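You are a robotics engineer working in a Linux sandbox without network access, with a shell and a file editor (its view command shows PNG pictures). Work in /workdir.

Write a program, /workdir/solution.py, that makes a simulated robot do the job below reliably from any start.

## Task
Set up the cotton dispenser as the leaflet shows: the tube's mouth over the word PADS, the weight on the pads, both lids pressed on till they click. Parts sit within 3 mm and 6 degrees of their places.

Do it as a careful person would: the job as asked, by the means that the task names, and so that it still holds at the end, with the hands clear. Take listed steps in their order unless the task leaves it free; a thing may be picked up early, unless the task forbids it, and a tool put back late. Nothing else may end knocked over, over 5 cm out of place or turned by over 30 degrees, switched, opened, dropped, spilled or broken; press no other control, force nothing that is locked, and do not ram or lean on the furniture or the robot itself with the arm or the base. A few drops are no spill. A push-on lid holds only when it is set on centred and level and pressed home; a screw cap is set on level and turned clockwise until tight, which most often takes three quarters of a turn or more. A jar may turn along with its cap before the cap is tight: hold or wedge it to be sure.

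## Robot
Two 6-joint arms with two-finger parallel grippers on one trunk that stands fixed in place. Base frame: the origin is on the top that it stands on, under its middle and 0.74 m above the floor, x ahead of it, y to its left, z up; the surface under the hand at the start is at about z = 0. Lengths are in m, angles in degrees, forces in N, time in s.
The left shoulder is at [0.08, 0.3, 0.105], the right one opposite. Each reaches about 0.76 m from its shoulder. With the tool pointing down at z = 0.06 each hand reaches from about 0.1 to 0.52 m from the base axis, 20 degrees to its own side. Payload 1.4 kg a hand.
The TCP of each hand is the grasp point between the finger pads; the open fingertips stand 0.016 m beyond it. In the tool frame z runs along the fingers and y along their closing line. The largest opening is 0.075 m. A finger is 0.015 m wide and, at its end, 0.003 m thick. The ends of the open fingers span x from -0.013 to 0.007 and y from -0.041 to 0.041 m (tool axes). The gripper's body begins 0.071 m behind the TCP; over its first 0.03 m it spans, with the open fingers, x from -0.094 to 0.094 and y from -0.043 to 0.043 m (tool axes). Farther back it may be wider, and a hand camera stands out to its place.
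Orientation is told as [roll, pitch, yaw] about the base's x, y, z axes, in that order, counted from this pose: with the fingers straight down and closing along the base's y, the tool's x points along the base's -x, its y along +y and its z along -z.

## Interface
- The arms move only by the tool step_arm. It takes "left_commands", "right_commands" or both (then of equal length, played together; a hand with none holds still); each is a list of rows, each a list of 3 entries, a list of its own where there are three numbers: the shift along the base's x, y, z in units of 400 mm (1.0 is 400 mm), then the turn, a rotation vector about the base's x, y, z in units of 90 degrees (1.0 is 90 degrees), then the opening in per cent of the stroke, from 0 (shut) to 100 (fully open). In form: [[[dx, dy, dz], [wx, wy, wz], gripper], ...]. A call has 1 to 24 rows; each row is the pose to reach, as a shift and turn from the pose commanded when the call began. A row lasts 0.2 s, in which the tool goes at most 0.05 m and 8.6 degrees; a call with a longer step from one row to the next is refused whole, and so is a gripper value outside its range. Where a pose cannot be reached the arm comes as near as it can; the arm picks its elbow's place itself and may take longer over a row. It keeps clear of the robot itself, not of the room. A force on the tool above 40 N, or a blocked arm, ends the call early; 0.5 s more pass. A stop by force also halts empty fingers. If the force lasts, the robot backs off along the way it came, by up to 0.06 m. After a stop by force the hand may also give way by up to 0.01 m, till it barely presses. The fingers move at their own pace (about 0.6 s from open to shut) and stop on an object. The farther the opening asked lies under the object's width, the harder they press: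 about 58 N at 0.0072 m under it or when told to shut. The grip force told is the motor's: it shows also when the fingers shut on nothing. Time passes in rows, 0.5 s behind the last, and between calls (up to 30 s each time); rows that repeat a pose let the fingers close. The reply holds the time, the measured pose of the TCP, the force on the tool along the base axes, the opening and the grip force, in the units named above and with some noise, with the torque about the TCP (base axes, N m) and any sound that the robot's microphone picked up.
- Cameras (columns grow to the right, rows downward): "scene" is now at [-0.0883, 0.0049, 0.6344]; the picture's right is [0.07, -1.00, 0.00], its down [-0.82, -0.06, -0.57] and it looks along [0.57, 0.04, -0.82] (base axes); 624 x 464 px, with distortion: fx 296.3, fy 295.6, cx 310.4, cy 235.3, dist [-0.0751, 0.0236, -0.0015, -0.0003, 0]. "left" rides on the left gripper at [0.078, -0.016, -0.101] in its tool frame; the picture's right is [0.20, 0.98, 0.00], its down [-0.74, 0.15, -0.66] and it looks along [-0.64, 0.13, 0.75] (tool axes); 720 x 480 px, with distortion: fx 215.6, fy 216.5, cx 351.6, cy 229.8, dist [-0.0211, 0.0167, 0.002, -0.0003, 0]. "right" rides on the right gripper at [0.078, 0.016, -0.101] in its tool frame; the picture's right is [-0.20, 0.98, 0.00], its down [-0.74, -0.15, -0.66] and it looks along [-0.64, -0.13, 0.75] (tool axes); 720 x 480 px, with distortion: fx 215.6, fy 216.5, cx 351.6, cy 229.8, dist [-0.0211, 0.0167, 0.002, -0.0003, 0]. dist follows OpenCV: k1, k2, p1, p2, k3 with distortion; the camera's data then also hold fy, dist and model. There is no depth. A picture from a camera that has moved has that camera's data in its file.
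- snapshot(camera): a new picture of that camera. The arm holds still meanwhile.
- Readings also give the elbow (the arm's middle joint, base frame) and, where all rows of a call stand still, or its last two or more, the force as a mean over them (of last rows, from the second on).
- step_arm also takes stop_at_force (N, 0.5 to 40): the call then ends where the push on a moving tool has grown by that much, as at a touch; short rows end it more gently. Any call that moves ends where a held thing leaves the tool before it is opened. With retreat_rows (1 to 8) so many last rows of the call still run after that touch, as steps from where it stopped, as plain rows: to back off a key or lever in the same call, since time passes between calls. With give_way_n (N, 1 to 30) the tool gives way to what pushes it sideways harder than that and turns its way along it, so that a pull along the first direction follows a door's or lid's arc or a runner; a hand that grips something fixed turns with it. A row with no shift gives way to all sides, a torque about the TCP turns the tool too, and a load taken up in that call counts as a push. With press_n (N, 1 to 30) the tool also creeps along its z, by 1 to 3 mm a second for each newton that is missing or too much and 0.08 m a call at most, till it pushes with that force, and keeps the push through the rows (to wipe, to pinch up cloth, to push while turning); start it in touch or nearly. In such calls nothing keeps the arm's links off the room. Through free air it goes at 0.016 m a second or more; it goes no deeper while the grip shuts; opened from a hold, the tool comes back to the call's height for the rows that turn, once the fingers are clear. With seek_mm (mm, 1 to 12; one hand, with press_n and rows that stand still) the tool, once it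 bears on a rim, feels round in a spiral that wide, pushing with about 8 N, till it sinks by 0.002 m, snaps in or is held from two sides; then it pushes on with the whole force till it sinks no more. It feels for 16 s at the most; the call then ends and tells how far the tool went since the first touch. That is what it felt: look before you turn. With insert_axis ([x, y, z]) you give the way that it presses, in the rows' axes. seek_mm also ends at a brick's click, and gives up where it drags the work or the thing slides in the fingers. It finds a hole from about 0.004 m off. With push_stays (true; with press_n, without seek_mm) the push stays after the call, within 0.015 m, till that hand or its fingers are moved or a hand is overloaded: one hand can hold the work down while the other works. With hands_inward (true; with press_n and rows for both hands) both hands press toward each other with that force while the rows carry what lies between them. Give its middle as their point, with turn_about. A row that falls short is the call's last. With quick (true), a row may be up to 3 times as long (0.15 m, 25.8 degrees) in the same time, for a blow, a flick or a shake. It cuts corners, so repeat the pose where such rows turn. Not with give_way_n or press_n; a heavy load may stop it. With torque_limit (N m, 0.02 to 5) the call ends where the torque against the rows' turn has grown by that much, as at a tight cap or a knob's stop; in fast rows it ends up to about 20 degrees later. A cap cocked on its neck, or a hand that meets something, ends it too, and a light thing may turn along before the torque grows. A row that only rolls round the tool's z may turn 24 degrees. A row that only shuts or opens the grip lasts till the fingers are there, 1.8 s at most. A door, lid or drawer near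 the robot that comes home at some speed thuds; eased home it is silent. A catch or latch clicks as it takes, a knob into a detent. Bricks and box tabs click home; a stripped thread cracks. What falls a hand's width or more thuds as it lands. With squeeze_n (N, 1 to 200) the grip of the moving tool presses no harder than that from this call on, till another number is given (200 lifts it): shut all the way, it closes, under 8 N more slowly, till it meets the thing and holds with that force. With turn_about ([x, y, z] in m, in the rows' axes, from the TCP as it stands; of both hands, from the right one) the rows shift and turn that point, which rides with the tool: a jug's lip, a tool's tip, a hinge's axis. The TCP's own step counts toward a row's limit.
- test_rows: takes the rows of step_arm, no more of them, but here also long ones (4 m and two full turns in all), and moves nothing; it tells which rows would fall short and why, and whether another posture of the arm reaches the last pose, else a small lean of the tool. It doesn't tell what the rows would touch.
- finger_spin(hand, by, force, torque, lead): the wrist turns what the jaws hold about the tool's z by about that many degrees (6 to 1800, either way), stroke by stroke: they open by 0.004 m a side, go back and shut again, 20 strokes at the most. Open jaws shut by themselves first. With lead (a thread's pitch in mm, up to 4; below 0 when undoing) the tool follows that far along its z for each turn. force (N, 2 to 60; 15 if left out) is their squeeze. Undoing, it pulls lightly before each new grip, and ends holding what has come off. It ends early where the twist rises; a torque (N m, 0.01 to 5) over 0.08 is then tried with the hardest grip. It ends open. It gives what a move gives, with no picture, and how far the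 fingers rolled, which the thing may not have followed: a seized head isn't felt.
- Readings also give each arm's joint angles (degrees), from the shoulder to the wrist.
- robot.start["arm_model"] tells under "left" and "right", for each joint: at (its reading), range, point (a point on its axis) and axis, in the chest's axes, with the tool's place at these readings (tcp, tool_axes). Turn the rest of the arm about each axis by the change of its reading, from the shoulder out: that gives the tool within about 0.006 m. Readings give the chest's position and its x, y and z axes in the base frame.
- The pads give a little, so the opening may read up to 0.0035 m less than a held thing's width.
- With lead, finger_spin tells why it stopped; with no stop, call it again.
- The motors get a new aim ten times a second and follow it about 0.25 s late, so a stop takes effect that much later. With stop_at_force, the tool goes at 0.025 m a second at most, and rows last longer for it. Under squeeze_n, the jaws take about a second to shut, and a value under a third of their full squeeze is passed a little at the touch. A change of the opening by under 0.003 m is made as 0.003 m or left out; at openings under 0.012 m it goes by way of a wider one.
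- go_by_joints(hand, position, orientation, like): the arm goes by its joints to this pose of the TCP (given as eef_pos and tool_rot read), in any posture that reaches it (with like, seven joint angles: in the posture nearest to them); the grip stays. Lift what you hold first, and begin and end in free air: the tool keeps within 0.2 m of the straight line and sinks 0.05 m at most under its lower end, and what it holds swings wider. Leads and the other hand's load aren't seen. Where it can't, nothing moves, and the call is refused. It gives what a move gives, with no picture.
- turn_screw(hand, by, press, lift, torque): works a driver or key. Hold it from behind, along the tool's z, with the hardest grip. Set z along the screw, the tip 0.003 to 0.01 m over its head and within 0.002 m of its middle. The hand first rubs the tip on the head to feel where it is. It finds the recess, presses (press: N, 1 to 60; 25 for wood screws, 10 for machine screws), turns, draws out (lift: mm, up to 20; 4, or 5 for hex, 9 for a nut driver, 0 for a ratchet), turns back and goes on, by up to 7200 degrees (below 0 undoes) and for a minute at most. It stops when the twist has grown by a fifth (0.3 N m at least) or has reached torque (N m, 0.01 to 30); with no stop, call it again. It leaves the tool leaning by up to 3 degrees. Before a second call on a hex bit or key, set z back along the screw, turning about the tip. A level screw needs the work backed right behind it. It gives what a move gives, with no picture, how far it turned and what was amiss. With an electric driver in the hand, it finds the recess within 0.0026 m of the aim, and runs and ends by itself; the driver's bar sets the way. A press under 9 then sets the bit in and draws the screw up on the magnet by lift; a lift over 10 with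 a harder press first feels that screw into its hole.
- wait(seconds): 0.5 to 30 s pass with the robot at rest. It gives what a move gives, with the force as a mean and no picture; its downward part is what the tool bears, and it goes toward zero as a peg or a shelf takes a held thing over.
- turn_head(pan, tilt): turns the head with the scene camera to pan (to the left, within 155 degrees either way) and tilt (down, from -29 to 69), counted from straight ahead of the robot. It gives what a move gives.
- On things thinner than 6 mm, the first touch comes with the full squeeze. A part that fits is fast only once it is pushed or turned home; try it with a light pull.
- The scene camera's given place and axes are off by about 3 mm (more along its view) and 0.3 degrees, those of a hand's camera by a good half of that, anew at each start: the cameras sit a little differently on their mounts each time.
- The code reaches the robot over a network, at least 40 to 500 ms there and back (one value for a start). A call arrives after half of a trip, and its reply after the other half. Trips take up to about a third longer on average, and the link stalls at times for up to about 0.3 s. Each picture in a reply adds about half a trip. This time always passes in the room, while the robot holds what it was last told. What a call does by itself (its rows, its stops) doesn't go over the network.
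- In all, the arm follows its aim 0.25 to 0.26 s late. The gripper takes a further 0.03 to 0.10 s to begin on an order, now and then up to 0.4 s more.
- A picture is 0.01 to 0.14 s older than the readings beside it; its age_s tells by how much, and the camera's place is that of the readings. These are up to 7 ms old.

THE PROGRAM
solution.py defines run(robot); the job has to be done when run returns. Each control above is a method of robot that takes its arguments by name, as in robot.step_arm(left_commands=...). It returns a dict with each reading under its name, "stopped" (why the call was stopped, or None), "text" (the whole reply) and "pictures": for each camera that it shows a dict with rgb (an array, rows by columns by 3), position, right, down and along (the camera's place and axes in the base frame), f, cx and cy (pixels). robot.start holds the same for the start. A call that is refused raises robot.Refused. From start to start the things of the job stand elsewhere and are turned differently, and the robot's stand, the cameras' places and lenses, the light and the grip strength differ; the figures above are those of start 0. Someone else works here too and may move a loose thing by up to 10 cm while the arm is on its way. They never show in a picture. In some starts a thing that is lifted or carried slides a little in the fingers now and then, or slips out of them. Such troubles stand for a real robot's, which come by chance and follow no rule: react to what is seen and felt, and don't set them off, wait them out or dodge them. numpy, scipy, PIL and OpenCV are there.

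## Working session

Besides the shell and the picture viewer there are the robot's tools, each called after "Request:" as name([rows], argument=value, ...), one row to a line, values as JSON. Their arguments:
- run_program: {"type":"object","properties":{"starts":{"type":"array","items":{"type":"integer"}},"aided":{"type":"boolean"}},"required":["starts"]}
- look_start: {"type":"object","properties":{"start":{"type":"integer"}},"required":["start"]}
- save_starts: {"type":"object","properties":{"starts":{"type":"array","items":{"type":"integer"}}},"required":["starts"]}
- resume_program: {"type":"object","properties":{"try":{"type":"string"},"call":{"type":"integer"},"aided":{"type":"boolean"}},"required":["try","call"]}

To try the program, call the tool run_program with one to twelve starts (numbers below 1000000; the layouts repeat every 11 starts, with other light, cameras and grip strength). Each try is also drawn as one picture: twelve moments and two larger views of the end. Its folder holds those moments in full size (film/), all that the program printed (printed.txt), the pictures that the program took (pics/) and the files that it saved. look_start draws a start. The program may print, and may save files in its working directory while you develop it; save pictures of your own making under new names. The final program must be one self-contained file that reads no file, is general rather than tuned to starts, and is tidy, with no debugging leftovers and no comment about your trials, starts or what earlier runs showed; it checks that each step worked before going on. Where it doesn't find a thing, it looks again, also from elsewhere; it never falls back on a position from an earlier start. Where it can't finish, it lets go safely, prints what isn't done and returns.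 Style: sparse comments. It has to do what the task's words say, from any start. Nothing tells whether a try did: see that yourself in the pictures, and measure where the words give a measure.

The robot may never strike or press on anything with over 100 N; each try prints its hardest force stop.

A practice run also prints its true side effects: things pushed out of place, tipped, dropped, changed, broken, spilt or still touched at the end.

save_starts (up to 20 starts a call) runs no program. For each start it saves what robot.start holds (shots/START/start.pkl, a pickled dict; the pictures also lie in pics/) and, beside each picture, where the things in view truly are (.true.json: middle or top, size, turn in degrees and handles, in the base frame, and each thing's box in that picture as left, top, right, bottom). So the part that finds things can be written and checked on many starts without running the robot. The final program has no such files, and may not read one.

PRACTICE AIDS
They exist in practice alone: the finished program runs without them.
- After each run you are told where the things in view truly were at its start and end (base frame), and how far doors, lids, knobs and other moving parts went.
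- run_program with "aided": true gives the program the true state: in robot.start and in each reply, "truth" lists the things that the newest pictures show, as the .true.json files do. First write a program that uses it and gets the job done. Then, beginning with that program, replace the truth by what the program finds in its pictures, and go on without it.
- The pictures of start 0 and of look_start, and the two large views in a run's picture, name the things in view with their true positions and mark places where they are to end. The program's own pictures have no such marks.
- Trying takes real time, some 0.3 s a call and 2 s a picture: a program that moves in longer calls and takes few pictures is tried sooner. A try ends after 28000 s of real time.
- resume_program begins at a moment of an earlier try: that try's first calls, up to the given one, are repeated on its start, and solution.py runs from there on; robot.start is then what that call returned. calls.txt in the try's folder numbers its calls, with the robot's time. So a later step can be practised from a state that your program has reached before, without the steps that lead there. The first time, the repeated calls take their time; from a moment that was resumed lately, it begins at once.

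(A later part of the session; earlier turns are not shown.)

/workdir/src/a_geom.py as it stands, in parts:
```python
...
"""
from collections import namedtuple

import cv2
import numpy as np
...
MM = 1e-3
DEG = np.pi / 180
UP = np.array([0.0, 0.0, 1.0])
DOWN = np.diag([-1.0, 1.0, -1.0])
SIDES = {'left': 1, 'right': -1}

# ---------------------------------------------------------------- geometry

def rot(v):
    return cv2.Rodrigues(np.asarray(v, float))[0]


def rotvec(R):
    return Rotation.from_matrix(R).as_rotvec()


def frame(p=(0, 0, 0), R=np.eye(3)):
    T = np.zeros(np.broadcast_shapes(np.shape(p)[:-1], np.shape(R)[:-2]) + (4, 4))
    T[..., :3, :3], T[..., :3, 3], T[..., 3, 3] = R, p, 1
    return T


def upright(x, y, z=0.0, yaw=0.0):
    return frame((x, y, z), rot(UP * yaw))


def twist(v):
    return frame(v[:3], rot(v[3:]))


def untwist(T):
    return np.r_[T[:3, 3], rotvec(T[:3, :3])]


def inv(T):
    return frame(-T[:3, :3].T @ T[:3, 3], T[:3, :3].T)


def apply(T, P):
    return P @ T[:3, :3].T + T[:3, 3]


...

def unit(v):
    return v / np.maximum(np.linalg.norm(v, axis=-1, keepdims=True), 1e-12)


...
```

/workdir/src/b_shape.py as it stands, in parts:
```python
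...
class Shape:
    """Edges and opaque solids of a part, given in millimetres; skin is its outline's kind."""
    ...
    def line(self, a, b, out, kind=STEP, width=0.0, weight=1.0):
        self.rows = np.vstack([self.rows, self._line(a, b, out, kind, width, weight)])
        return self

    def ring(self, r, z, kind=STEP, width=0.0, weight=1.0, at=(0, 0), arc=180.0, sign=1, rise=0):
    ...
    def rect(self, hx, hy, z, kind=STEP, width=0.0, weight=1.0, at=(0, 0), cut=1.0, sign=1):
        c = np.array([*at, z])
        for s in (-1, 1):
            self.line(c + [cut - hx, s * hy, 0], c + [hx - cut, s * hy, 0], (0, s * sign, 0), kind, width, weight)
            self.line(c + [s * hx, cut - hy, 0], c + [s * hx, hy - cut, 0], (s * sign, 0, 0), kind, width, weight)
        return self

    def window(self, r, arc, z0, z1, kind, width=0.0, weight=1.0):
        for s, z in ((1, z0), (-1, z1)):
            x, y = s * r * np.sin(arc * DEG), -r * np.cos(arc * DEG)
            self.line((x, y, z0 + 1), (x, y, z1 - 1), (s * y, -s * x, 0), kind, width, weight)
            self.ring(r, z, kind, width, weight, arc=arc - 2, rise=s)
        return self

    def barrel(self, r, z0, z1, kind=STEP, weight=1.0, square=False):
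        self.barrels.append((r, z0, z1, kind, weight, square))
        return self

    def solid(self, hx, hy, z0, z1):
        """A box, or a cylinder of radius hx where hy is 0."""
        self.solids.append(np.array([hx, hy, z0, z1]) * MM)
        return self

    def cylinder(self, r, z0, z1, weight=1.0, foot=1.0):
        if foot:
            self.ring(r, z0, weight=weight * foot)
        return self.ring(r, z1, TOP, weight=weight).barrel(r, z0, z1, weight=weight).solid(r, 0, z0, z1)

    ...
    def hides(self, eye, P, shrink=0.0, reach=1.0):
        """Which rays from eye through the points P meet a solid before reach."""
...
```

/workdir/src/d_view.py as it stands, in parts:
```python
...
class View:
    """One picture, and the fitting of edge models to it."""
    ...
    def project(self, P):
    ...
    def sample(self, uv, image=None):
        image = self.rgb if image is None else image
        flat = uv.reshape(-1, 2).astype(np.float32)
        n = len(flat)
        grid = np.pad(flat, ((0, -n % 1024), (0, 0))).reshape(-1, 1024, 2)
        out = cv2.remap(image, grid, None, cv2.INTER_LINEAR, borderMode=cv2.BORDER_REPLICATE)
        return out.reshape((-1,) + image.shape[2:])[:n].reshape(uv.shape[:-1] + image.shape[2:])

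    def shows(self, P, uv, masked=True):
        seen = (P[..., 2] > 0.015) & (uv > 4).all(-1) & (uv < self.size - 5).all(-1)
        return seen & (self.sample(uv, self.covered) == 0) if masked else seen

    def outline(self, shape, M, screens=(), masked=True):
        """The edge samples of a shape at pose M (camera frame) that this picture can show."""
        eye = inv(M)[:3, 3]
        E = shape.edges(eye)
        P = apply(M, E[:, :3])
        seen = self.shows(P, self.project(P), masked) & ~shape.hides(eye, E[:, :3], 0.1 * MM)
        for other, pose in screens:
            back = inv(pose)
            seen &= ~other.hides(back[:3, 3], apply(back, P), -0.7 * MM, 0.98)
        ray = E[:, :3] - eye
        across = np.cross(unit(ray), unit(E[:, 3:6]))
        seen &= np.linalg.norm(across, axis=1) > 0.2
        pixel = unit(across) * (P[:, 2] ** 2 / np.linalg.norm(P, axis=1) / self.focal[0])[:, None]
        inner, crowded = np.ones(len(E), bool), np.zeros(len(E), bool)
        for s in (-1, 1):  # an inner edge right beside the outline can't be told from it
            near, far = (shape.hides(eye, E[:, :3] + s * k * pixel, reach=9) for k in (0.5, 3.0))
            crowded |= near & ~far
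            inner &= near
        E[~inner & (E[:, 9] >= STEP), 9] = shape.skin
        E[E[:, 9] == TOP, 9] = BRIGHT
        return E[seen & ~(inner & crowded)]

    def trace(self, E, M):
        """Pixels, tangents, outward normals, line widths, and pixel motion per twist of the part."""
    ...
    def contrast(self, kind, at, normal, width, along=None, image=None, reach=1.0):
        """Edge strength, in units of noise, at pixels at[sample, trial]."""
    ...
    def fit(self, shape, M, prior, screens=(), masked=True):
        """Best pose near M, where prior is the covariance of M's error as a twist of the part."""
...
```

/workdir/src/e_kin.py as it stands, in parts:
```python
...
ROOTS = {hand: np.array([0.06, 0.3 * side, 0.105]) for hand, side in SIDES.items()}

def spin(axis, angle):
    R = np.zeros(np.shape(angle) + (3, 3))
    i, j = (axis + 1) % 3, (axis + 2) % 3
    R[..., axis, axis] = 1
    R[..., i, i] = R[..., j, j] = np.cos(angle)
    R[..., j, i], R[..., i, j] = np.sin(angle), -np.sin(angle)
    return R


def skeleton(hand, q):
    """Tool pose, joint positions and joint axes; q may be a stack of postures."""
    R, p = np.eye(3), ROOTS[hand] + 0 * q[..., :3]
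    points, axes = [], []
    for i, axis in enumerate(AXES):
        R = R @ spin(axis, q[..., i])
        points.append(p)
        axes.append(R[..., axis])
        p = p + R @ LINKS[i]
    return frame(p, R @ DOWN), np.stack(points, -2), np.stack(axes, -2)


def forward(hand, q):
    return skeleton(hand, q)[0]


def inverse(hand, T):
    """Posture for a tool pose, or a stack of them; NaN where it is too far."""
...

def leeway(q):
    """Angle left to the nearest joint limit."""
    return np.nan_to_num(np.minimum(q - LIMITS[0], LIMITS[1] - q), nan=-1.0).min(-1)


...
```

View /workdir/v/a.png

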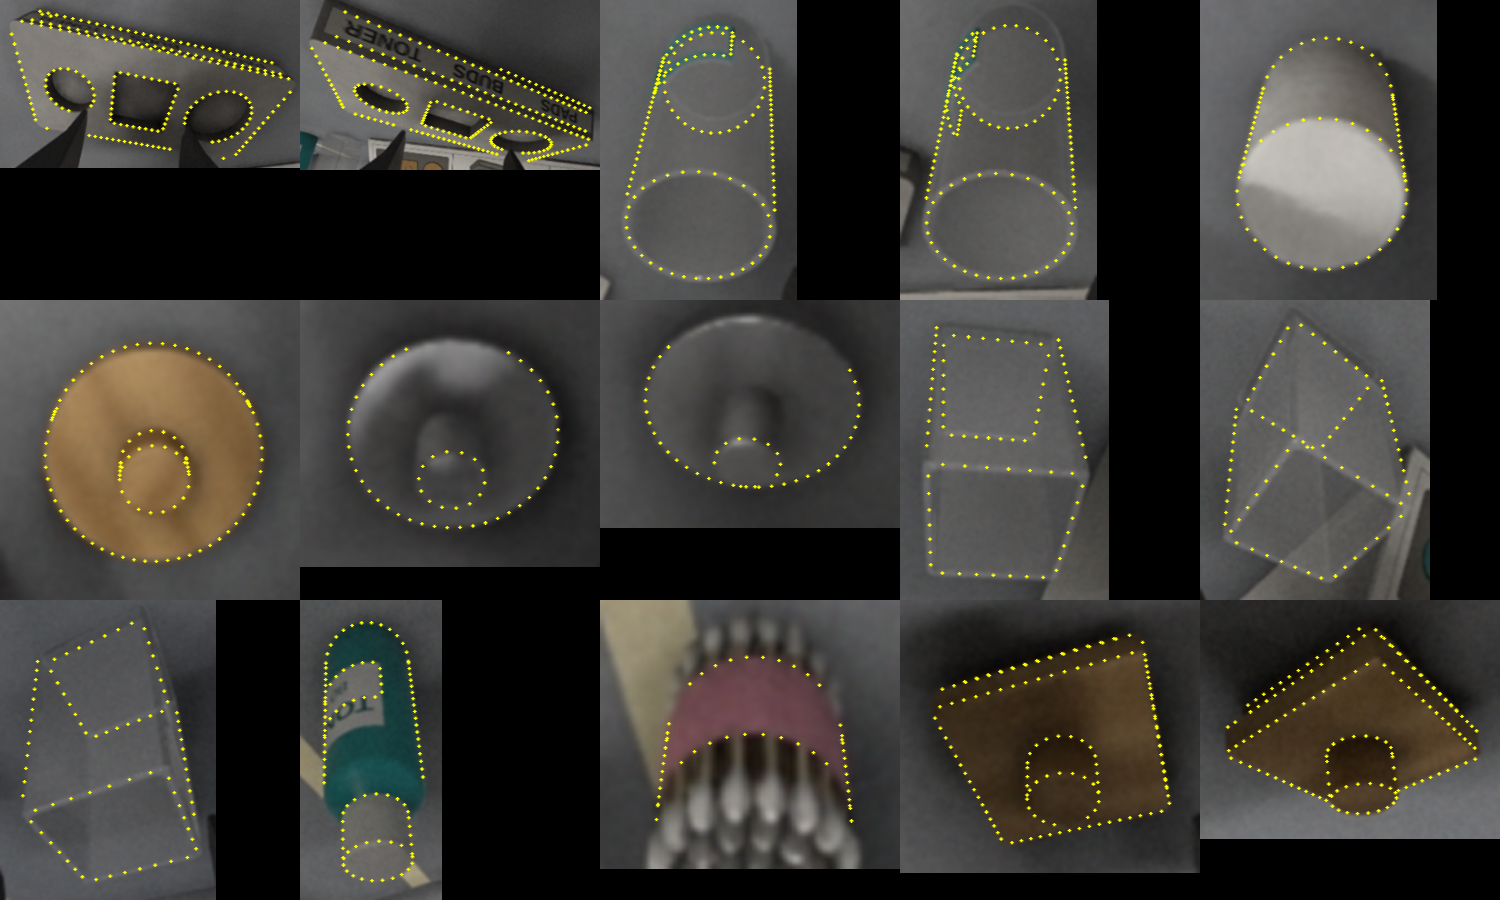

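```bash
cd /workdir && cat > src/c_parts.py <<'E'
class Part:
    """What is known of a part beforehand, given in millimetres and degrees.

    body: solids for collision checks. period: the turn after which it looks the same, 0 if round.
    home, seat: the part that takes it, and its place there. entry: height of that part's opening.
    tip: height of the fingertips in a grasp. width: between the jaws. squeeze: in newtons.
    """

    def __init__(self, name, shape, body, period, home=None, seat=(0, 0, 0), entry=0, tip=0, width=0, squeeze=0):
        self.name, self.shape, self.body, self.period = name, shape, np.array(body) * MM, period * DEG
        self.home, self.seat, self.entry = home, frame(np.array(seat) * MM), entry * MM
        self.tip, self.width, self.squeeze = tip * MM, width * MM, squeeze
        self.height = self.body[:, 3].max()
        self.radius = np.hypot(*self.body[:, :2].T).max()
        a = np.arange(8) * np.pi / 4
        around = np.c_[np.cos(a), np.sin(a)]
        self.hull = np.array([(*p, z) for hx, hy, z0, z1 in self.body for z in np.linspace(z0, z1, 3)
                              for p in (around.round() * [hx, hy] if hy else around * hx)])


def block_shape():
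    shape = Shape(6).rect(102, 46, 28, TOP, cut=6).rect(102, 46, 0.4, cut=6, weight=0.3).solid(102, 46, 0, 28)
    shape.ring(27.8, 28, BRIGHT, at=(-61.5, -0.4), sign=-1).ring(19.8, 28, BRIGHT, at=(66.25, -0.4), sign=-1)
    shape.rect(24.9, 24.9, 28, BRIGHT, at=(6.4, -0.4), sign=-1)
    for z, out in ((6.1, -1), (22.3, 1)):
        shape.line((-92, -46.2, z), (92, -46.2, z), (0, 0, out), BRIGHT, weight=0.5)
    return shape


def lid_shape():
    return Shape(3, BAMBOO).cylinder(8.2, 15.2, 27.4, 0.4, 0.5)


LEAFLET_LEAN = 27 * DEG
LEAFLET = Part('leaflet', Shape(10).rect(210, 148.5, 0, BRIGHT, at=(0, 148.5)), [(210, 297, -60, 0)], 360)
BLOCK = Part('block', block_shape(), [(102, 46, 0, 28)], 360)
TUBE = Part('tube', Shape().ring(25.4, 118.2, RIM, 2.4).barrel(26.95, 6, 112, BRIGHT, 0.4)
            .ring(24.35, 18.1, BRIGHT, weight=0.4).window(26.95, 43.3, 18.7, 44.6, TRIM, 1.6, 1.3),
            [(27, 0, 0, 118)], 360, BLOCK, (-61.5, -0.4, 14), 28, tip=94, width=54, squeeze=30)
PADS = Part('pad stack', Shape().cylinder(22.4, 2.3, 65.3, foot=0.7),
            [(22.5, 0, 0, 66)], 0, TUBE, (0, 0, 18), 118, tip=50, width=45, squeeze=20)
WEIGHT = Part('weight', Shape(3).ring(22.45, 7.3).solid(22.45, 0, 7.05, 7.3).solid(5.5, 0, 7.3, 22)
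              .ring(6.6, 23, weight=0.4).solid(6.6, 0, 22, 23),
              [(23, 0, 0, 8), (7, 0, 8, 23)], 0, TUBE, (0, 0, 84), 118, tip=11, width=13, squeeze=40)
ROUND_LID = Part('round lid', lid_shape().cylinder(26.8, 7.5, 15.2).cylinder(21, 0, 7.5, 0.2),
                 [(27, 0, 0, 15), (8, 0, 15, 28)], 0, TUBE, (0, 0, 110.7), 118, tip=16.5, width=16, squeeze=40)
JAR = Part('jar', Shape(5).rect(22.55, 22.55, 88, RIM, 1.8).barrel(23.25, 5, 84, BRIGHT, 0.5, True)
           .rect(20.65, 20.65, 6.5, BRIGHT, weight=0.5),
           [(24, 24, 0, 88)], 90, BLOCK, (6.4, -0.4, 14), 28, tip=64, width=48, squeeze=30)
BUDS = Part('bud sheaf', Shape(3).ring(17.2, 22.5, PINK, rise=-1).ring(17.2, 51.7, PINK, rise=1)
            .barrel(17.2, 22.5, 51.7, PINK).solid(17.2, 0, 3, 70),
            [(18, 0, 0, 73)], 0, JAR, (0, 0, 6), 88, tip=52, width=35, squeeze=20)
SQUARE_LID = Part('square lid', lid_shape().rect(23.9, 23.9, 15.2, TOP).rect(23.9, 23.9, 8).solid(23.9, 23.9, 8, 15.2)
                  .rect(19.5, 19.5, 0, weight=0.2).solid(19.5, 19.5, 0, 8),
                  [(24, 24, 0, 15), (8, 0, 15, 28)], 90, JAR, (0, 0, 80.5), 88, tip=16.5, width=16, squeeze=40)
TONER = Part('toner', Shape().ring(18.6, 2.3, TEAL).barrel(18.6, 3, 74, TEAL).solid(18.6, 0, 2.3, 76)
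             .cylinder(11.85, 86.8, 106).window(18.7, 68.6, 28, 56, TEAL),
             [(19, 0, 0, 84), (12, 0, 84, 106)], 360, BLOCK, (66.25, -0.4, 14), 28, tip=88, width=24, squeeze=40)
STEPS = (TUBE, PADS, WEIGHT, ROUND_LID, JAR, BUDS, SQUARE_LID, TONER)
LIDS = (ROUND_LID, SQUARE_LID)


E
python - <<'E'
s=open('src/d_view.py').read().rstrip('\n')+'\n'
s+='''
    def scan(self, shape, camera, stances, area, keep=8):
        """The likeliest poses of a shape that rests, in one of the stances, within a table area."""
        back, tile, found = inv(camera), 0.16 * camera[2, 3], []
        extent = np.ptp(shape.rows[:, :3], axis=0).max()
        blurred = {}
        for x in np.arange(area[0][0] + tile / 2, area[1][0] + tile / 2, tile):
            for y in np.arange(area[0][1] + tile / 2, area[1][1] + tile / 2, tile):
                middle = apply(back, np.array([x, y, 0.03]))
                if middle[2] < 0.06 or (np.abs(self.project(middle) - self.centre) > 0.55 * self.size).any():
                    continue
                pixel = middle[2] / self.focal[0]
                blur = int(np.clip(extent / pixel / 45 + 0.5, 1, 3))
                if blur not in blurred:
                    blurred[blur] = cv2.GaussianBlur(self.rgb, (0, 0), 0.7 * blur)
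                n = int(tile / (1.4 * blur * pixel)) + 1
                shifts = np.array([(i, j, 0) for i in range(n) for j in range(n)]) / n * tile - [tile / 2, tile / 2, 0]
                for stance in stances:
                    T = frame((x, y, 0)) @ stance
                    E = self.outline(shape, back @ T, masked=False, framed=False)
                    if len(E) < 12:
                        continue
                    E = E[::len(E) // 60 + 1]
                    _, _, normal, width, _ = self.trace(E, back @ T)
                    P = apply(back, apply(T, E[:, :3])[:, None] + shifts).astype(np.float32)
                    at = self.project(P)
                    c = self.contrast(E[:, 9], at, normal, width, image=blurred[blur], reach=blur)
                    w = E[:, 11:] * self.shows(P, at)
                    score = (w * c / (c + 3)).sum(0) / np.maximum(w.sum(0), 0.7 * E[:, 11].sum())
                    found.append((score.max(), frame(shifts[score.argmax()]) @ T))
        best = []
        for _, T in sorted(found, key=lambda f: -f[0]):
            if sum(np.linalg.norm(T[:3, 3] - B[:3, 3]) < 0.02 for B in best) < 2 and len(best) < keep:
                best.append(T)
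        return best


'''
s=s.replace('''    def outline(self, shape, M, screens=(), masked=True):''','''    def outline(self, shape, M, screens=(), masked=True, framed=True):''')
s=s.replace('''        seen = self.shows(P, self.project(P), masked) & ~shape.hides(eye, E[:, :3], 0.1 * MM)
''','''        seen = ~shape.hides(eye, E[:, :3], 0.1 * MM) & (self.shows(P, self.project(P), masked) | (not framed))
''')
s=s.replace('''    def outline(''','''    def cover(self, P, margin=2):
        """Marks the hull of the points P (camera frame) as hidden."""
        if len(P) and P[:, 2].min() > 0.005:
            hull = cv2.convexHull(np.clip(self.project(P), -4000, 4000).round().astype(np.int32))
            cv2.fillConvexPoly(self.covered, hull, 255)
            cv2.polylines(self.covered, [hull], True, 255, 2 * margin)

    def outline(''')
open('src/d_view.py','w').write(s)
E
cat > dev/base.py <<'E'
import pickle,sys,time,glob,json
for f in sorted(glob.glob('/workdir/src/*.py')): exec(compile(open(f).read(),f,'exec'))
np.set_printoptions(precision=2,suppress=True,linewidth=170)
TN={'dispenser block':BLOCK,'pad tube':TUBE,'cotton pad stack':PADS,'steel weight':WEIGHT,'round bamboo lid':ROUND_LID,'square bud jar':JAR,'cotton bud sheaf':BUDS,'square bamboo lid':SQUARE_LID,'toner bottle':TONER,'dispenser leaflet':LEAFLET}
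def shot_truth(s):
    T={}
    for c in ('scene','left','right'):
        for t in json.load(open(f'/workdir/shots/{s}/pics/000_{c}.true.json'))['things']:
            if t['name'] in TN: T[TN[t['name']]]=upright(*t['centre'][:2],0,t['yaw']*DEG)
    return T
def sheet(tiles,cols,name='a'):
    h=max(t.shape[0] for t in tiles);w=max(t.shape[1] for t in tiles)
    W=np.zeros((h*((len(tiles)+cols-1)//cols),w*cols,3),np.uint8)
    for k,t in enumerate(tiles):W[k//cols*h:k//cols*h+t.shape[0],k%cols*w:k%cols*w+t.shape[1]]=t
    cv2.imwrite(f'/workdir/v/{name}.png',W)
def draw(v,items,s=3,crop=True,size=None,r=9):
    im=np.clip(v.rgb[...,::-1]*110/v.level,0,255).astype(np.uint8)
    im[v.covered>0,2]=im[v.covered>0,2]//2+50
    A=np.vstack([v.project(apply(M,v.outline(sh,M,masked=False)[:,:3])) for sh,M in items]+[np.zeros((0,2))])
    if crop and len(A): lo=np.maximum(A.min(0)-12,0).astype(int);hi=np.minimum(A.max(0)+12,v.size).astype(int)
    else: lo=v.size*0;hi=v.size
    if size: s=size/(hi-lo).max()
    im=cv2.resize(im[lo[1]:hi[1],lo[0]:hi[0]],None,fx=s,fy=s,interpolation=cv2.INTER_CUBIC)
    for u in A: cv2.circle(im,tuple(np.round(((u-lo+.5)*s-.5)*8).astype(int)),r,(0,255,255),-1,cv2.LINE_AA,3)
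    return im
E
cat > dev/s1.py <<'E'
exec(open('dev/base.py').read())
# leaflet geometry
tiles=[]
for s in (0,2,3,5,8,10):
    S=pickle.load(open(f'shots/{s}/start.pkl','rb'));T=shot_truth(s)
    v=View('scene',S['pictures']['scene'])
    G=T[LEAFLET]@frame((0,-.095,0),spin(0,np.pi/2-LEAFLET_LEAN))
    f=v.fit(LEAFLET.shape,inv(v.told)@G,np.diag([.01]*3+[.04]*3)**2)
    R=inv(T[LEAFLET])@v.told@f.pose
    print(s,f.quality,R[:3,3]*1000,rotvec(R[:3,:3])/DEG)
    tiles.append(draw(v,[(LEAFLET.shape,f.pose)],1,False))
sheet(tiles,3)
E
python dev/s1.py
```

```text
0 0.7886790036749203 [  -2.03 -103.74   13.79] [58.78 -0.7  -0.61]
2 0.8091013704712081 [  3.39 -99.45  10.55] [58.65 -0.27 -0.17]
3 0.687802370387934 [ -6.05 -98.92  11.75] [59.   -0.22 -0.28]
5 0.7968835537470004 [  -5.11 -105.82    9.49] [58.12 -0.33 -0.47]
8 0.6560011467191933 [ -1.25 -98.45  11.07] [59.1  -0.47 -0.38]
10 0.7164207873157418 [  -2.98 -101.1    11.62] [58.57 -0.37  0.03]
```

View /workdir/v/a.png

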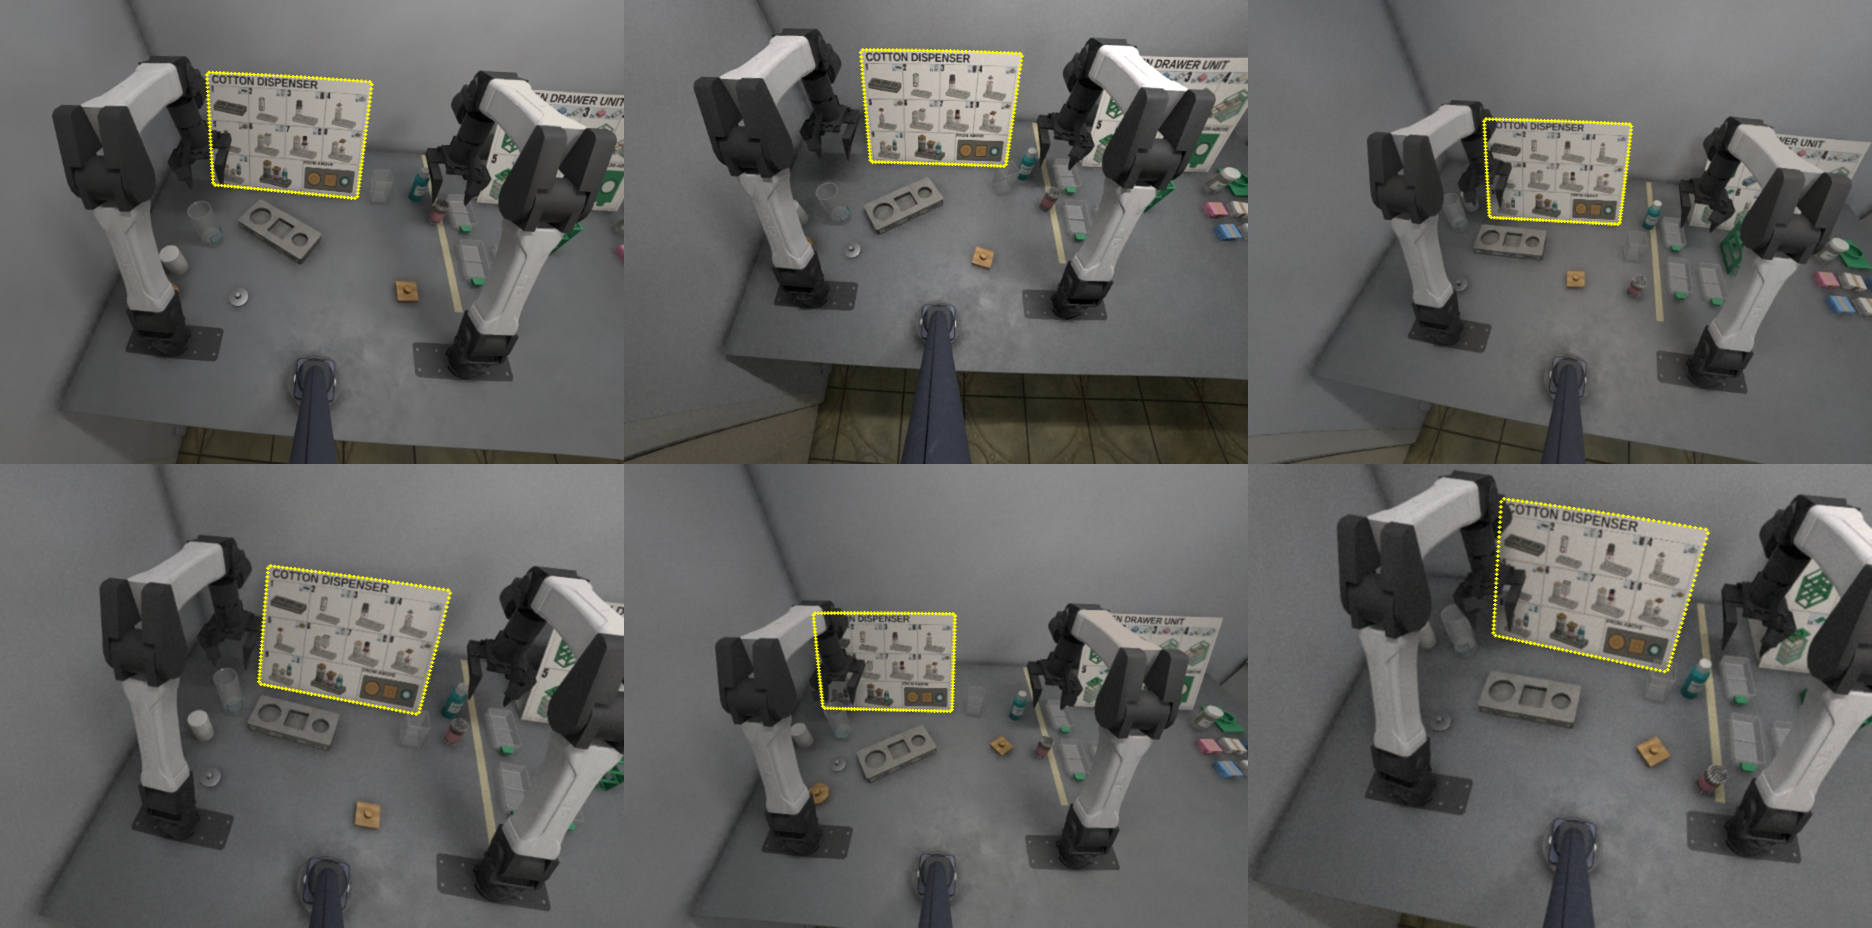

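```bash
cd /workdir && python - <<'E'
s=open('src/a_geom.py').read()
s=s.replace('''def apply(T, P):''','''def adjoint(T):
    A = np.zeros((6, 6))
    A[:3, :3] = A[3:, 3:] = T[:3, :3]
    A[:3, 3:] = np.cross(T[:3, 3], T[:3, :3].T).T
    return A


def apply(T, P):''')
s=s.replace('''    return P @ T[:3, :3].T + T[:3, 3]''','''    return P @ np.swapaxes(T[..., :3, :3], -1, -2) + (T[:3, 3] if T.ndim == 2 else T[..., None, :3, 3])''')
k=open('src/e_kin.py').read()
a=k.index('def spin');b=k.index('def skeleton')
s=s.replace('def rotvec',k[a:b]+'def rotvec');k=k[:a]+k[b:]
s=s.replace("return frame((x, y, z), rot(UP * yaw))","return frame((x, y, z), spin(2, yaw))")
s=s.replace('''def unit(v):''','''def sigmas(level, height, lean, yaw):
    """Standard deviations of a pose, from millimetres and degrees."""
    return np.array([level * MM, level * MM, height * MM, lean * DEG, lean * DEG, yaw * DEG])


def unit(v):''')
s=s.replace("from collections import namedtuple\n","from collections import namedtuple\nfrom itertools import combinations, product\n")
s=s.replace('''

# ---------------------------------------------------------------- geometry''','''

class Trouble(Exception):
    """A step did not go as it should."""


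# ---------------------------------------------------------------- geometry''')
open('src/a_geom.py','w').write(s)
k=k.replace('''def leeway''','''def jacobian(hand, q, point):
    """Motion of a point of the tool, and the tool's turn, per turn of each joint."""
    T, points, axes = skeleton(hand, q)
    return np.c_[np.cross(axes, apply(T, point) - points), axes].T


def leeway''')
k+='''# ---------------------------------------------------------------- the robot's own shape

STROKE = 75 * MM
TIP = np.array([0, 0, 16 * MM])
FINGER_OUTLINE = np.array([[5.4, 24.4, -50.5], [5.4, 8, -11.3], [5, 3.5, 16], [5, 0.7, 16], [-5.5, 0.7, 16.3],
                           [-18.5, 0.7, 2.5], [-51, 2.8, -33.7]])
FINGER_ROOT = np.array([[6, 25, -70], [6, 0, -70], [-75, 0, -60], [-75, 25, -60]])


def fingers(points, width):
    """A finger's points (mm, y from its inner face) on both jaws."""
    return [(points + [0, width / MM / 2, 0]) * [1, side, 1] for side in (-1, 1)]


def finger_shape(width):
    shape = Shape(3)
    for side, P in zip((-1, 1), fingers(FINGER_OUTLINE, width)):
        for k in range(len(P) - 1):
            shape.line(P[k], P[k + 1], (0, side * np.sign(k - 2), -(k == 2)), BRIGHT)
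    return shape


def gripper_hulls(width):
    """Convex pieces of the gripper as its own camera sees it."""
    pieces = fingers(FINGER_OUTLINE[1:6], width) + fingers(np.r_[FINGER_OUTLINE[[0, 1, 5]], FINGER_ROOT], width)
    return [P * MM for P in pieces + [np.array(list(product((6, -94), (-45, 45), (-60, -130))))]]


def balls(hand, q, width):
    """Centres (for a stack of postures) and radii of balls that fill the arm and the gripper."""
    finger = np.array([[3, 2, 14], [-3, 2, 14], [3, 4, 2], [-15, 3, 2], [3, 6, -11], [-27, 5, -11], [3, 12, -25],
                       [-18, 12, -25], [-40, 10, -25], [3, 20, -42], [-26, 20, -42], [-55, 18, -42]])
    groups = [(np.vstack(fingers(finger, width)), 2),
              (np.vstack(fingers(np.array([[x, 14, -58] for x in (-6, -31, -56, -81)]), width)), 13),
              ([(x, y, -75) for x in (-9, -44, -79) for y in (-29, 0, 29)], 17),
              ([(-44, 0, z) for z in (-110, -145, -180)], 36),
              ([(84, -17 * SIDES[hand], -109), (30, -8 * SIDES[hand], -120)], 29)]
    T, joints, _ = skeleton(hand, q)
    links = [joints[:, [i]] * (1 - t) + joints[:, [i + 1]] * t for i in (2, 1) for t in np.linspace(1, 0.2, 5)]
    centres = np.concatenate([apply(T, np.vstack([P for P, _ in groups]) * MM)] + links, 1)
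    return centres, np.array([r for P, r in groups for _ in P] + [45] * len(links)) * MM


'''
open('src/e_kin.py','w').write(k)
s=open('src/c_parts.py').read()
s=s.replace('''LEAFLET_LEAN = 27 * DEG
LEAFLET = Part('leaflet', Shape(10).rect(210, 148.5, 0, BRIGHT, at=(0, 148.5)), [(210, 297, -60, 0)], 360)
''','''LEAFLETS = [Part('leaflet', Shape(10).rect(210, 148.5, 0, BRIGHT), [(212, 150, -40, 0)], 360) for _ in range(2)]
LEAFLET_STANCE = frame((0, 0, 0.138), spin(0, 58.7 * DEG))
''')
open('src/c_parts.py','w').write(s)
E
sed -i "s/'dispenser leaflet':LEAFLET/'dispenser leaflet':LEAFLETS[0]/" dev/base.py
cat > src/f_world.py <<'E'
# ---------------------------------------------------------------- where everything is

class World:
    """Kalman filter over a tree of poses: the parts, the cameras, and the arms with their errors."""

    WANDER = sigmas(1.0, 1.0, 0.25, 0.25)

    def __init__(self):
        self.slot, self.parent, self.told, self.value = {}, {}, {}, {}
        self.posture, self.heading = {}, {}
        self.cov = np.zeros((0, 0))
        self.put('scene', np.eye(4), sigmas(3.5, 7, 0.35, 0.35))

    def add_arm(self, hand, q, mount):
        self.posture[hand], self.heading[hand], self.told[hand] = q, np.zeros(6), mount
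        self.put((hand, 'zero'), np.zeros(6), np.array([1.2, 1.2, 1.2, 2.2, 2.2, 2.2]) * DEG)
        self.put((hand, 'play'), np.array([-0.2, 0, 0, 0, -0.2, -0.1]) * DEG, np.full(6, 0.1 * DEG))
        self.put((hand, 'root'), frame(ROOTS[hand]), sigmas(7, 6, 0.7, 0.7))
        self.put((hand, 'tool'), np.eye(4), self.WANDER, (hand, 'root'))
        self.put(hand, np.eye(4), sigmas(1.8, 3.5, 0.2, 0.2), (hand, 'tool'))

    def put(self, key, value, sigma, parent=None):
        if key not in self.slot:
            self.slot[key] = slice(len(self.cov), len(self.cov) + 6)
            self.cov = np.pad(self.cov, (0, 6))
        i = self.slot[key]
        self.cov[i] = self.cov[:, i] = 0
        self.cov[i, i] = np.diag(sigma ** 2)
        self.parent[key], self.value[key] = parent, value

    def forget(self, part):
        for other in self.parts():
            if self.parent[other] is part:
                self.attach(other, None)
        self.value.pop(part, None)
        self.parent[part] = None

    def parts(self):
        return [key for key in self.value if isinstance(key, Part)]

    def offset(self, hand):
        return self.value[hand, 'zero'] + self.value[hand, 'play'] * self.heading[hand]

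    def chain(self, key):
        """A pose in the base frame, and its twist per error of the state."""
        if key is None:
            return np.eye(4), np.zeros((6, len(self.cov)))
        T, J = self.chain(self.parent[key])
        if isinstance(key, tuple) and key[1] == 'tool':
            hand = key[0]
            tool, points, axes = skeleton(hand, self.posture[hand] + self.offset(hand))
            T = T @ frame(-ROOTS[hand])
            J[:, self.slot[hand, 'zero']] = adjoint(T) @ np.c_[np.cross(points, axes), axes].T
            J[:, self.slot[hand, 'play']] = J[:, self.slot[hand, 'zero']] * self.heading[hand]
            T = T @ tool
        T = T @ self.told.get(key, np.eye(4)) @ self.value[key]
        J[:, self.slot[key]] = adjoint(T)
        return T, J

    def pose(self, key):
        return self.chain(key)[0]

    def relative(self, base, key):
        (A, Ja), (B, Jb) = self.chain(base), self.chain(key)
        return inv(A) @ B, adjoint(inv(B)) @ (Jb - Ja)

    def stand(self, hand):
        return self.value[hand, 'root'] @ frame(-ROOTS[hand])

    def aim(self, hand, T):
        """The joint readings with which the tool truly is at T."""
        return inverse(hand, inv(self.stand(hand)) @ T @ inv(self.value[hand, 'tool'])) - self.offset(hand)

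    def reach(self, hand, q):
        return self.stand(hand) @ forward(hand, q + self.offset(hand)) @ self.value[hand, 'tool']

    def move(self, hand, q, heading):
        """New joint readings; the error that the arm's model leaves over fades with the way gone."""
        key = hand, 'tool'
        keep, i = np.exp(-np.linalg.norm(q - self.posture[hand]) / (50 * DEG)), self.slot[key]
        self.value[key] = twist(keep * untwist(self.value[key]))
        self.cov[i] *= keep
        self.cov[:, i] *= keep
        self.cov[i, i] += np.diag(self.WANDER ** 2) * (1 - keep ** 2)
        self.posture[hand], self.heading[hand] = q, heading

    def jolt(self, key, sigma, height=0.0):
        """Covariance of a disturbance along the base's axes, about a point on the part's axis."""
        A = adjoint(frame(UP * height, self.pose(key)[:3, :3].T))
        return A * sigma ** 2 @ A.T

    def loosen(self, key, cov):
        self.cov[self.slot[key], self.slot[key]] += cov

    def attach(self, key, parent):
        self.value[key], H = self.relative(parent, key)
        self.parent[key] = parent
        self.cov[self.slot[key]] = H @ self.cov
        self.cov[:, self.slot[key]] = self.cov @ H.T

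    def update(self, H, info, pull, floor=0.0):
        gain = self.cov @ H.T @ np.linalg.inv(np.eye(len(H)) + info @ (H @ self.cov @ H.T + floor))
        step = gain @ pull
        self.cov -= gain @ info @ H @ self.cov
        self.cov = (self.cov + self.cov.T) / 2
        for key, value in self.value.items():
            d = step[self.slot[key]]
            self.value[key] = value + d if value.ndim == 1 else value @ twist(d)

    def assume(self, base, key, T, sigma):
        """Takes in that the pose of key on base is T, within sigma."""
        M, H = self.relative(base, key)
        self.update(H, np.diag(sigma ** -2), untwist(inv(M) @ T) / sigma ** 2)


E
cat > src/g_arm.py <<'E'
# ---------------------------------------------------------------- driving an arm

class Arm:
    """Drives one arm through postures, with each joint's command led ahead by its friction."""

    STIFFNESS = np.array([80.0, 80, 80, 10, 10, 10])

    def __init__(self, robot, hand, world):
        self.robot, self.hand, self.world, self.tool = robot, hand, world, (hand, 'tool')
        self.heading, self.drag = np.zeros(6), np.zeros((2, 6))
        self.read(robot.start)
        self.command, self.opening, self.heard = self.pose, self.width, ''
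        world.add_arm(hand, self.q, inv(self.pose) @ View(hand, robot.start['pictures'][hand]).told)

    def read(self, reply):
        turn = Rotation.from_euler('xyz', reply[self.hand + '_tool_rot'], degrees=True).as_matrix()
        self.pose = frame(reply[self.hand + '_eef_pos'], turn @ DOWN)
        self.q = inverse(self.hand, self.pose)
        self.width, self.force = reply[self.hand + '_width'], np.array(reply[self.hand + '_force'])

    def rows(self, poses):
        grip = float(np.clip(100 * self.opening / STROKE, 0, 100))
        return {self.hand + '_commands': [
            [((T - self.command)[:3, 3] / 0.4).tolist(),
             (rotvec(T[:3, :3] @ self.command[:3, :3].T) / (90 * DEG)).tolist(), grip] for T in poses]}

    def can_reach(self, postures):
        return 'fall short' not in self.robot.test_rows(**self.rows(forward(self.hand, postures)))['text']

    def send(self, postures, **options):
        poses = [self.command]
        for T in forward(self.hand, np.array(postures)):
            last, way = poses[-1], untwist(inv(poses[-1]) @ T)
            n = int(max(np.linalg.norm(way[:3]) / 0.048, np.linalg.norm(way[3:]) / (8.3 * DEG))) + 1
            poses += [last @ twist(way * (k + 1) / n) for k in range(n)]
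        for i in range(1, len(poses), 24):
            reply = self.robot.step_arm(**self.rows(poses[i:i + 24]), **options)
            self.read(reply)
            self.world.move(self.hand, self.q, self.heading)
            self.heard += reply['text']
            self.command = self.pose if reply['stopped'] else poses[i:i + 24][-1]
            if reply['stopped']:
                raise Trouble(f"the {self.hand} arm was stopped ({reply['stopped']})")

    def lead(self, q, way):
        """The command under which joints that come the given way (0: at rest) stop at q."""
        T, joints, _ = skeleton(self.hand, q * [0, 1, 1, 1, 1, 1])
        load = abs(np.dot([2.0, 2.3, 1.1], np.r_[joints[2:4, 0], T[0, 3]] - joints[1, 0]))
        friction = np.array([0.45, 0.15 + load, 1.25, 1.2, 1.05, 0.9]) * DEG
        return q + way * friction + (self.drag[0] * (1 - way) + self.drag[1] * (1 + way)) / 2

    def learn(self, goal, way):
        miss = np.clip(goal - self.q, -DEG, DEG)
        self.drag = np.clip(self.drag + 0.6 * miss * [way < 0, way > 0], -1.5 * DEG, 1.5 * DEG)

    def follow(self, path, pace=0.03, free=True):
        """Goes through the postures, easing in and out; pace is the longest row."""
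        path = np.vstack([self.q, path])
        shift = np.linalg.norm(np.diff(forward(self.hand, path)[:, :3, 3], axis=0), axis=1)
        gone = np.r_[0, np.cumsum(np.maximum(shift, 0.25 * np.abs(np.diff(path, axis=0)).max(1)) + 1e-9)]
        n = int(gone[-1] / pace) + 3
        speed = np.minimum(np.minimum(np.arange(n), np.arange(n)[::-1]) + 1, 3)
        at = np.r_[0, np.cumsum(speed)] / speed.sum() * gone[-1]
        path = np.array([np.interp(at, gone, joint) for joint in path.T]).T
        ways = np.sign(np.diff(path, axis=0)) * (np.ptp(path, axis=0) > 0.25 * DEG)
        rows = [self.lead(q, way) for q, way in zip(path[1:], ways)]
        self.heading = np.where(ways[-1], ways[-1], self.heading)
        self.send(rows + rows[-1:] * 2 + [self.lead(path[-1], 0)])
        if free:
            self.learn(path[-1], ways[-1] * (ways[-1] * (path[-1] - path[-6:][0]) > 0.7 * DEG))

    def stroke(self, goal, way):
        """Backs joints off and runs them up to the goal: from rest they would stick, then jump."""
        self.heading = np.where(way, way, self.heading)
        self.send([self.lead(goal - way * 0.8 * DEG, -way)] * 2 + [self.lead(goal, way)] * 3 + [self.lead(goal, 0)])
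        self.learn(goal, way)

    def bow(self, angle, push=0.0):
        """Turns the shoulder alone, then bears down with push newtons; the other joints hold."""
        way = np.eye(6)[1] * np.sign(angle)
        brace = -push * jacobian(self.hand, self.q, TIP)[2] / self.STIFFNESS
        rows = [self.lead(self.q + way * abs(angle) * t, way) + brace * t for t in (0.3, 0.7, 1, 1, 1)]
        self.heading = np.where(way, way, self.heading)
        self.send(rows + [self.lead(self.q + way * abs(angle) / 2, 0)])

    def grip(self, opening, squeeze=None):
        self.opening = min(opening, STROKE)
        self.send([self.lead(self.q, 0)] * 3, **({'squeeze_n': squeeze} if squeeze else {}))


E
cat > dev/a7.py <<'E'
exec(open('dev/base.py').read())
def rd(r,h): return frame(r[h+'_eef_pos'],Rotation.from_euler('xyz',r[h+'_tool_rot'],degrees=True).as_matrix()@DOWN)
L=[x for x in pickle.load(open(f'runs/008_start0/log.pkl','rb')) if x[0]=='step']
for h in SIDES:
    q=np.array([inverse(h,rd(x[1],h)) for x in L]);c=np.array([inverse(h,frame(*x[2][h])) for x in L])
    tau=np.array([-jacobian(h,a,np.zeros(3)).T@np.r_[x[1][h+'_force'],x[1][h+'_wrist_torque']] for a,x in zip(q,L)])
    print(h,[np.polyfit((c-q)[:,j],tau[:,j],1).round(2) for j in range(6)])
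print(L[5][1]['text'])
for s in range(11):
    S=pickle.load(open(f'shots/{s}/start.pkl','rb'));v=View('scene',S['pictures']['scene'])
    ys=np.arange(.45,.8,.004);P=np.array([[(x,y,0) for x in np.arange(-.05,.06,.005)] for y in ys])
    g=v.sample(v.project(apply(inv(v.told),P))).mean((1,2));print(s,ys[g.argmin()].round(3),end='; ')
E
python dev/a7.py
```

```text
left [array([33.1 ,  0.01]), array([35.18,  0.1 ]), array([53.32,  0.22]), array([-0.35,  0.16]), array([-7.2 , -0.02]), array([8.3 , 0.01])]
right [array([39., -0.]), array([25.49, -0.34]), array([80.96, -0.57]), array([22.38, -0.28]), array([-3.13, -0.04]), array([ 7.56, -0.01])]
time_s: 12.8
left_eef_pos: [0.3359, 0.3593, 0.1882]
left_tool_rot: [0.2, -17.9, 10.7]
left_force: [5.2, -0.5, 3.0]
left_wrist_torque: [0.0, 0.0, 0.14]
left_width: 0.075
left_grip_force: 0.0
left_joint angles: [-12.1, -3.2, 0.0, 92.7, 72.5, 89.8, -1.3]
left_elbow: [0.0651, 0.3011, 0.369]
right_eef_pos: [0.3531, 0.0745, 0.1422]
right_tool_rot: [0.9, -34.0, 49.6]
right_force: [-5.0, -6.4, -3.0]
right_wrist_torque: [-0.01, 0.12, 0.02]
right_width: 0.075
right_grip_force: 0.1
right_joint angles: [51.9, 23.7, 0.0, 75.8, 46.5, 90.3, 1.9]
right_elbow: [0.138, -0.2012, 0.3471]
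left joints allow a turn about the tool's z of: [120.0, -130.0]
chest position: [0.0001, -0.0001, 0.105]
chest axes: [[1.0, 0.0, 0.0], [0.0, 1.0, 0.0], [0.0, 0.0, 1.0]]
head pan, tilt: [3.9, 55.2]
0 0.494; 1 0.49; 2 0.486; 3 0.594; 4 0.49; 5 0.49; 6 0.482; 7 0.642; 8 0.49; 9 0.494; 10 0.538; 
```

```bash
cd /workdir && cat > dev/s2.py <<'E'
exec(open('dev/base.py').read())
tiles=[]
for s in (0,2,3,6,7,10,18,13):
    S=pickle.load(open(f'shots/{s}/start.pkl','rb'));v=View('scene',S['pictures']['scene'])
    P=np.array([[(x,y,0) for y in np.arange(.9,-.5,-.003)] for x in np.arange(.8,-.15,-.003)])
    im=np.clip(v.sample(v.project(apply(inv(v.told),P)))[...,::-1]*140/v.level,0,255).astype(np.uint8).copy()
    for y in (.5,.6,.7): cv2.line(im,(int((.9-y)/.003),300),(int((.9-y)/.003),316),(0,0,255))
    tiles.append(im)
sheet(tiles,4)
E
python dev/s2.py
```

```text
(no output)
```

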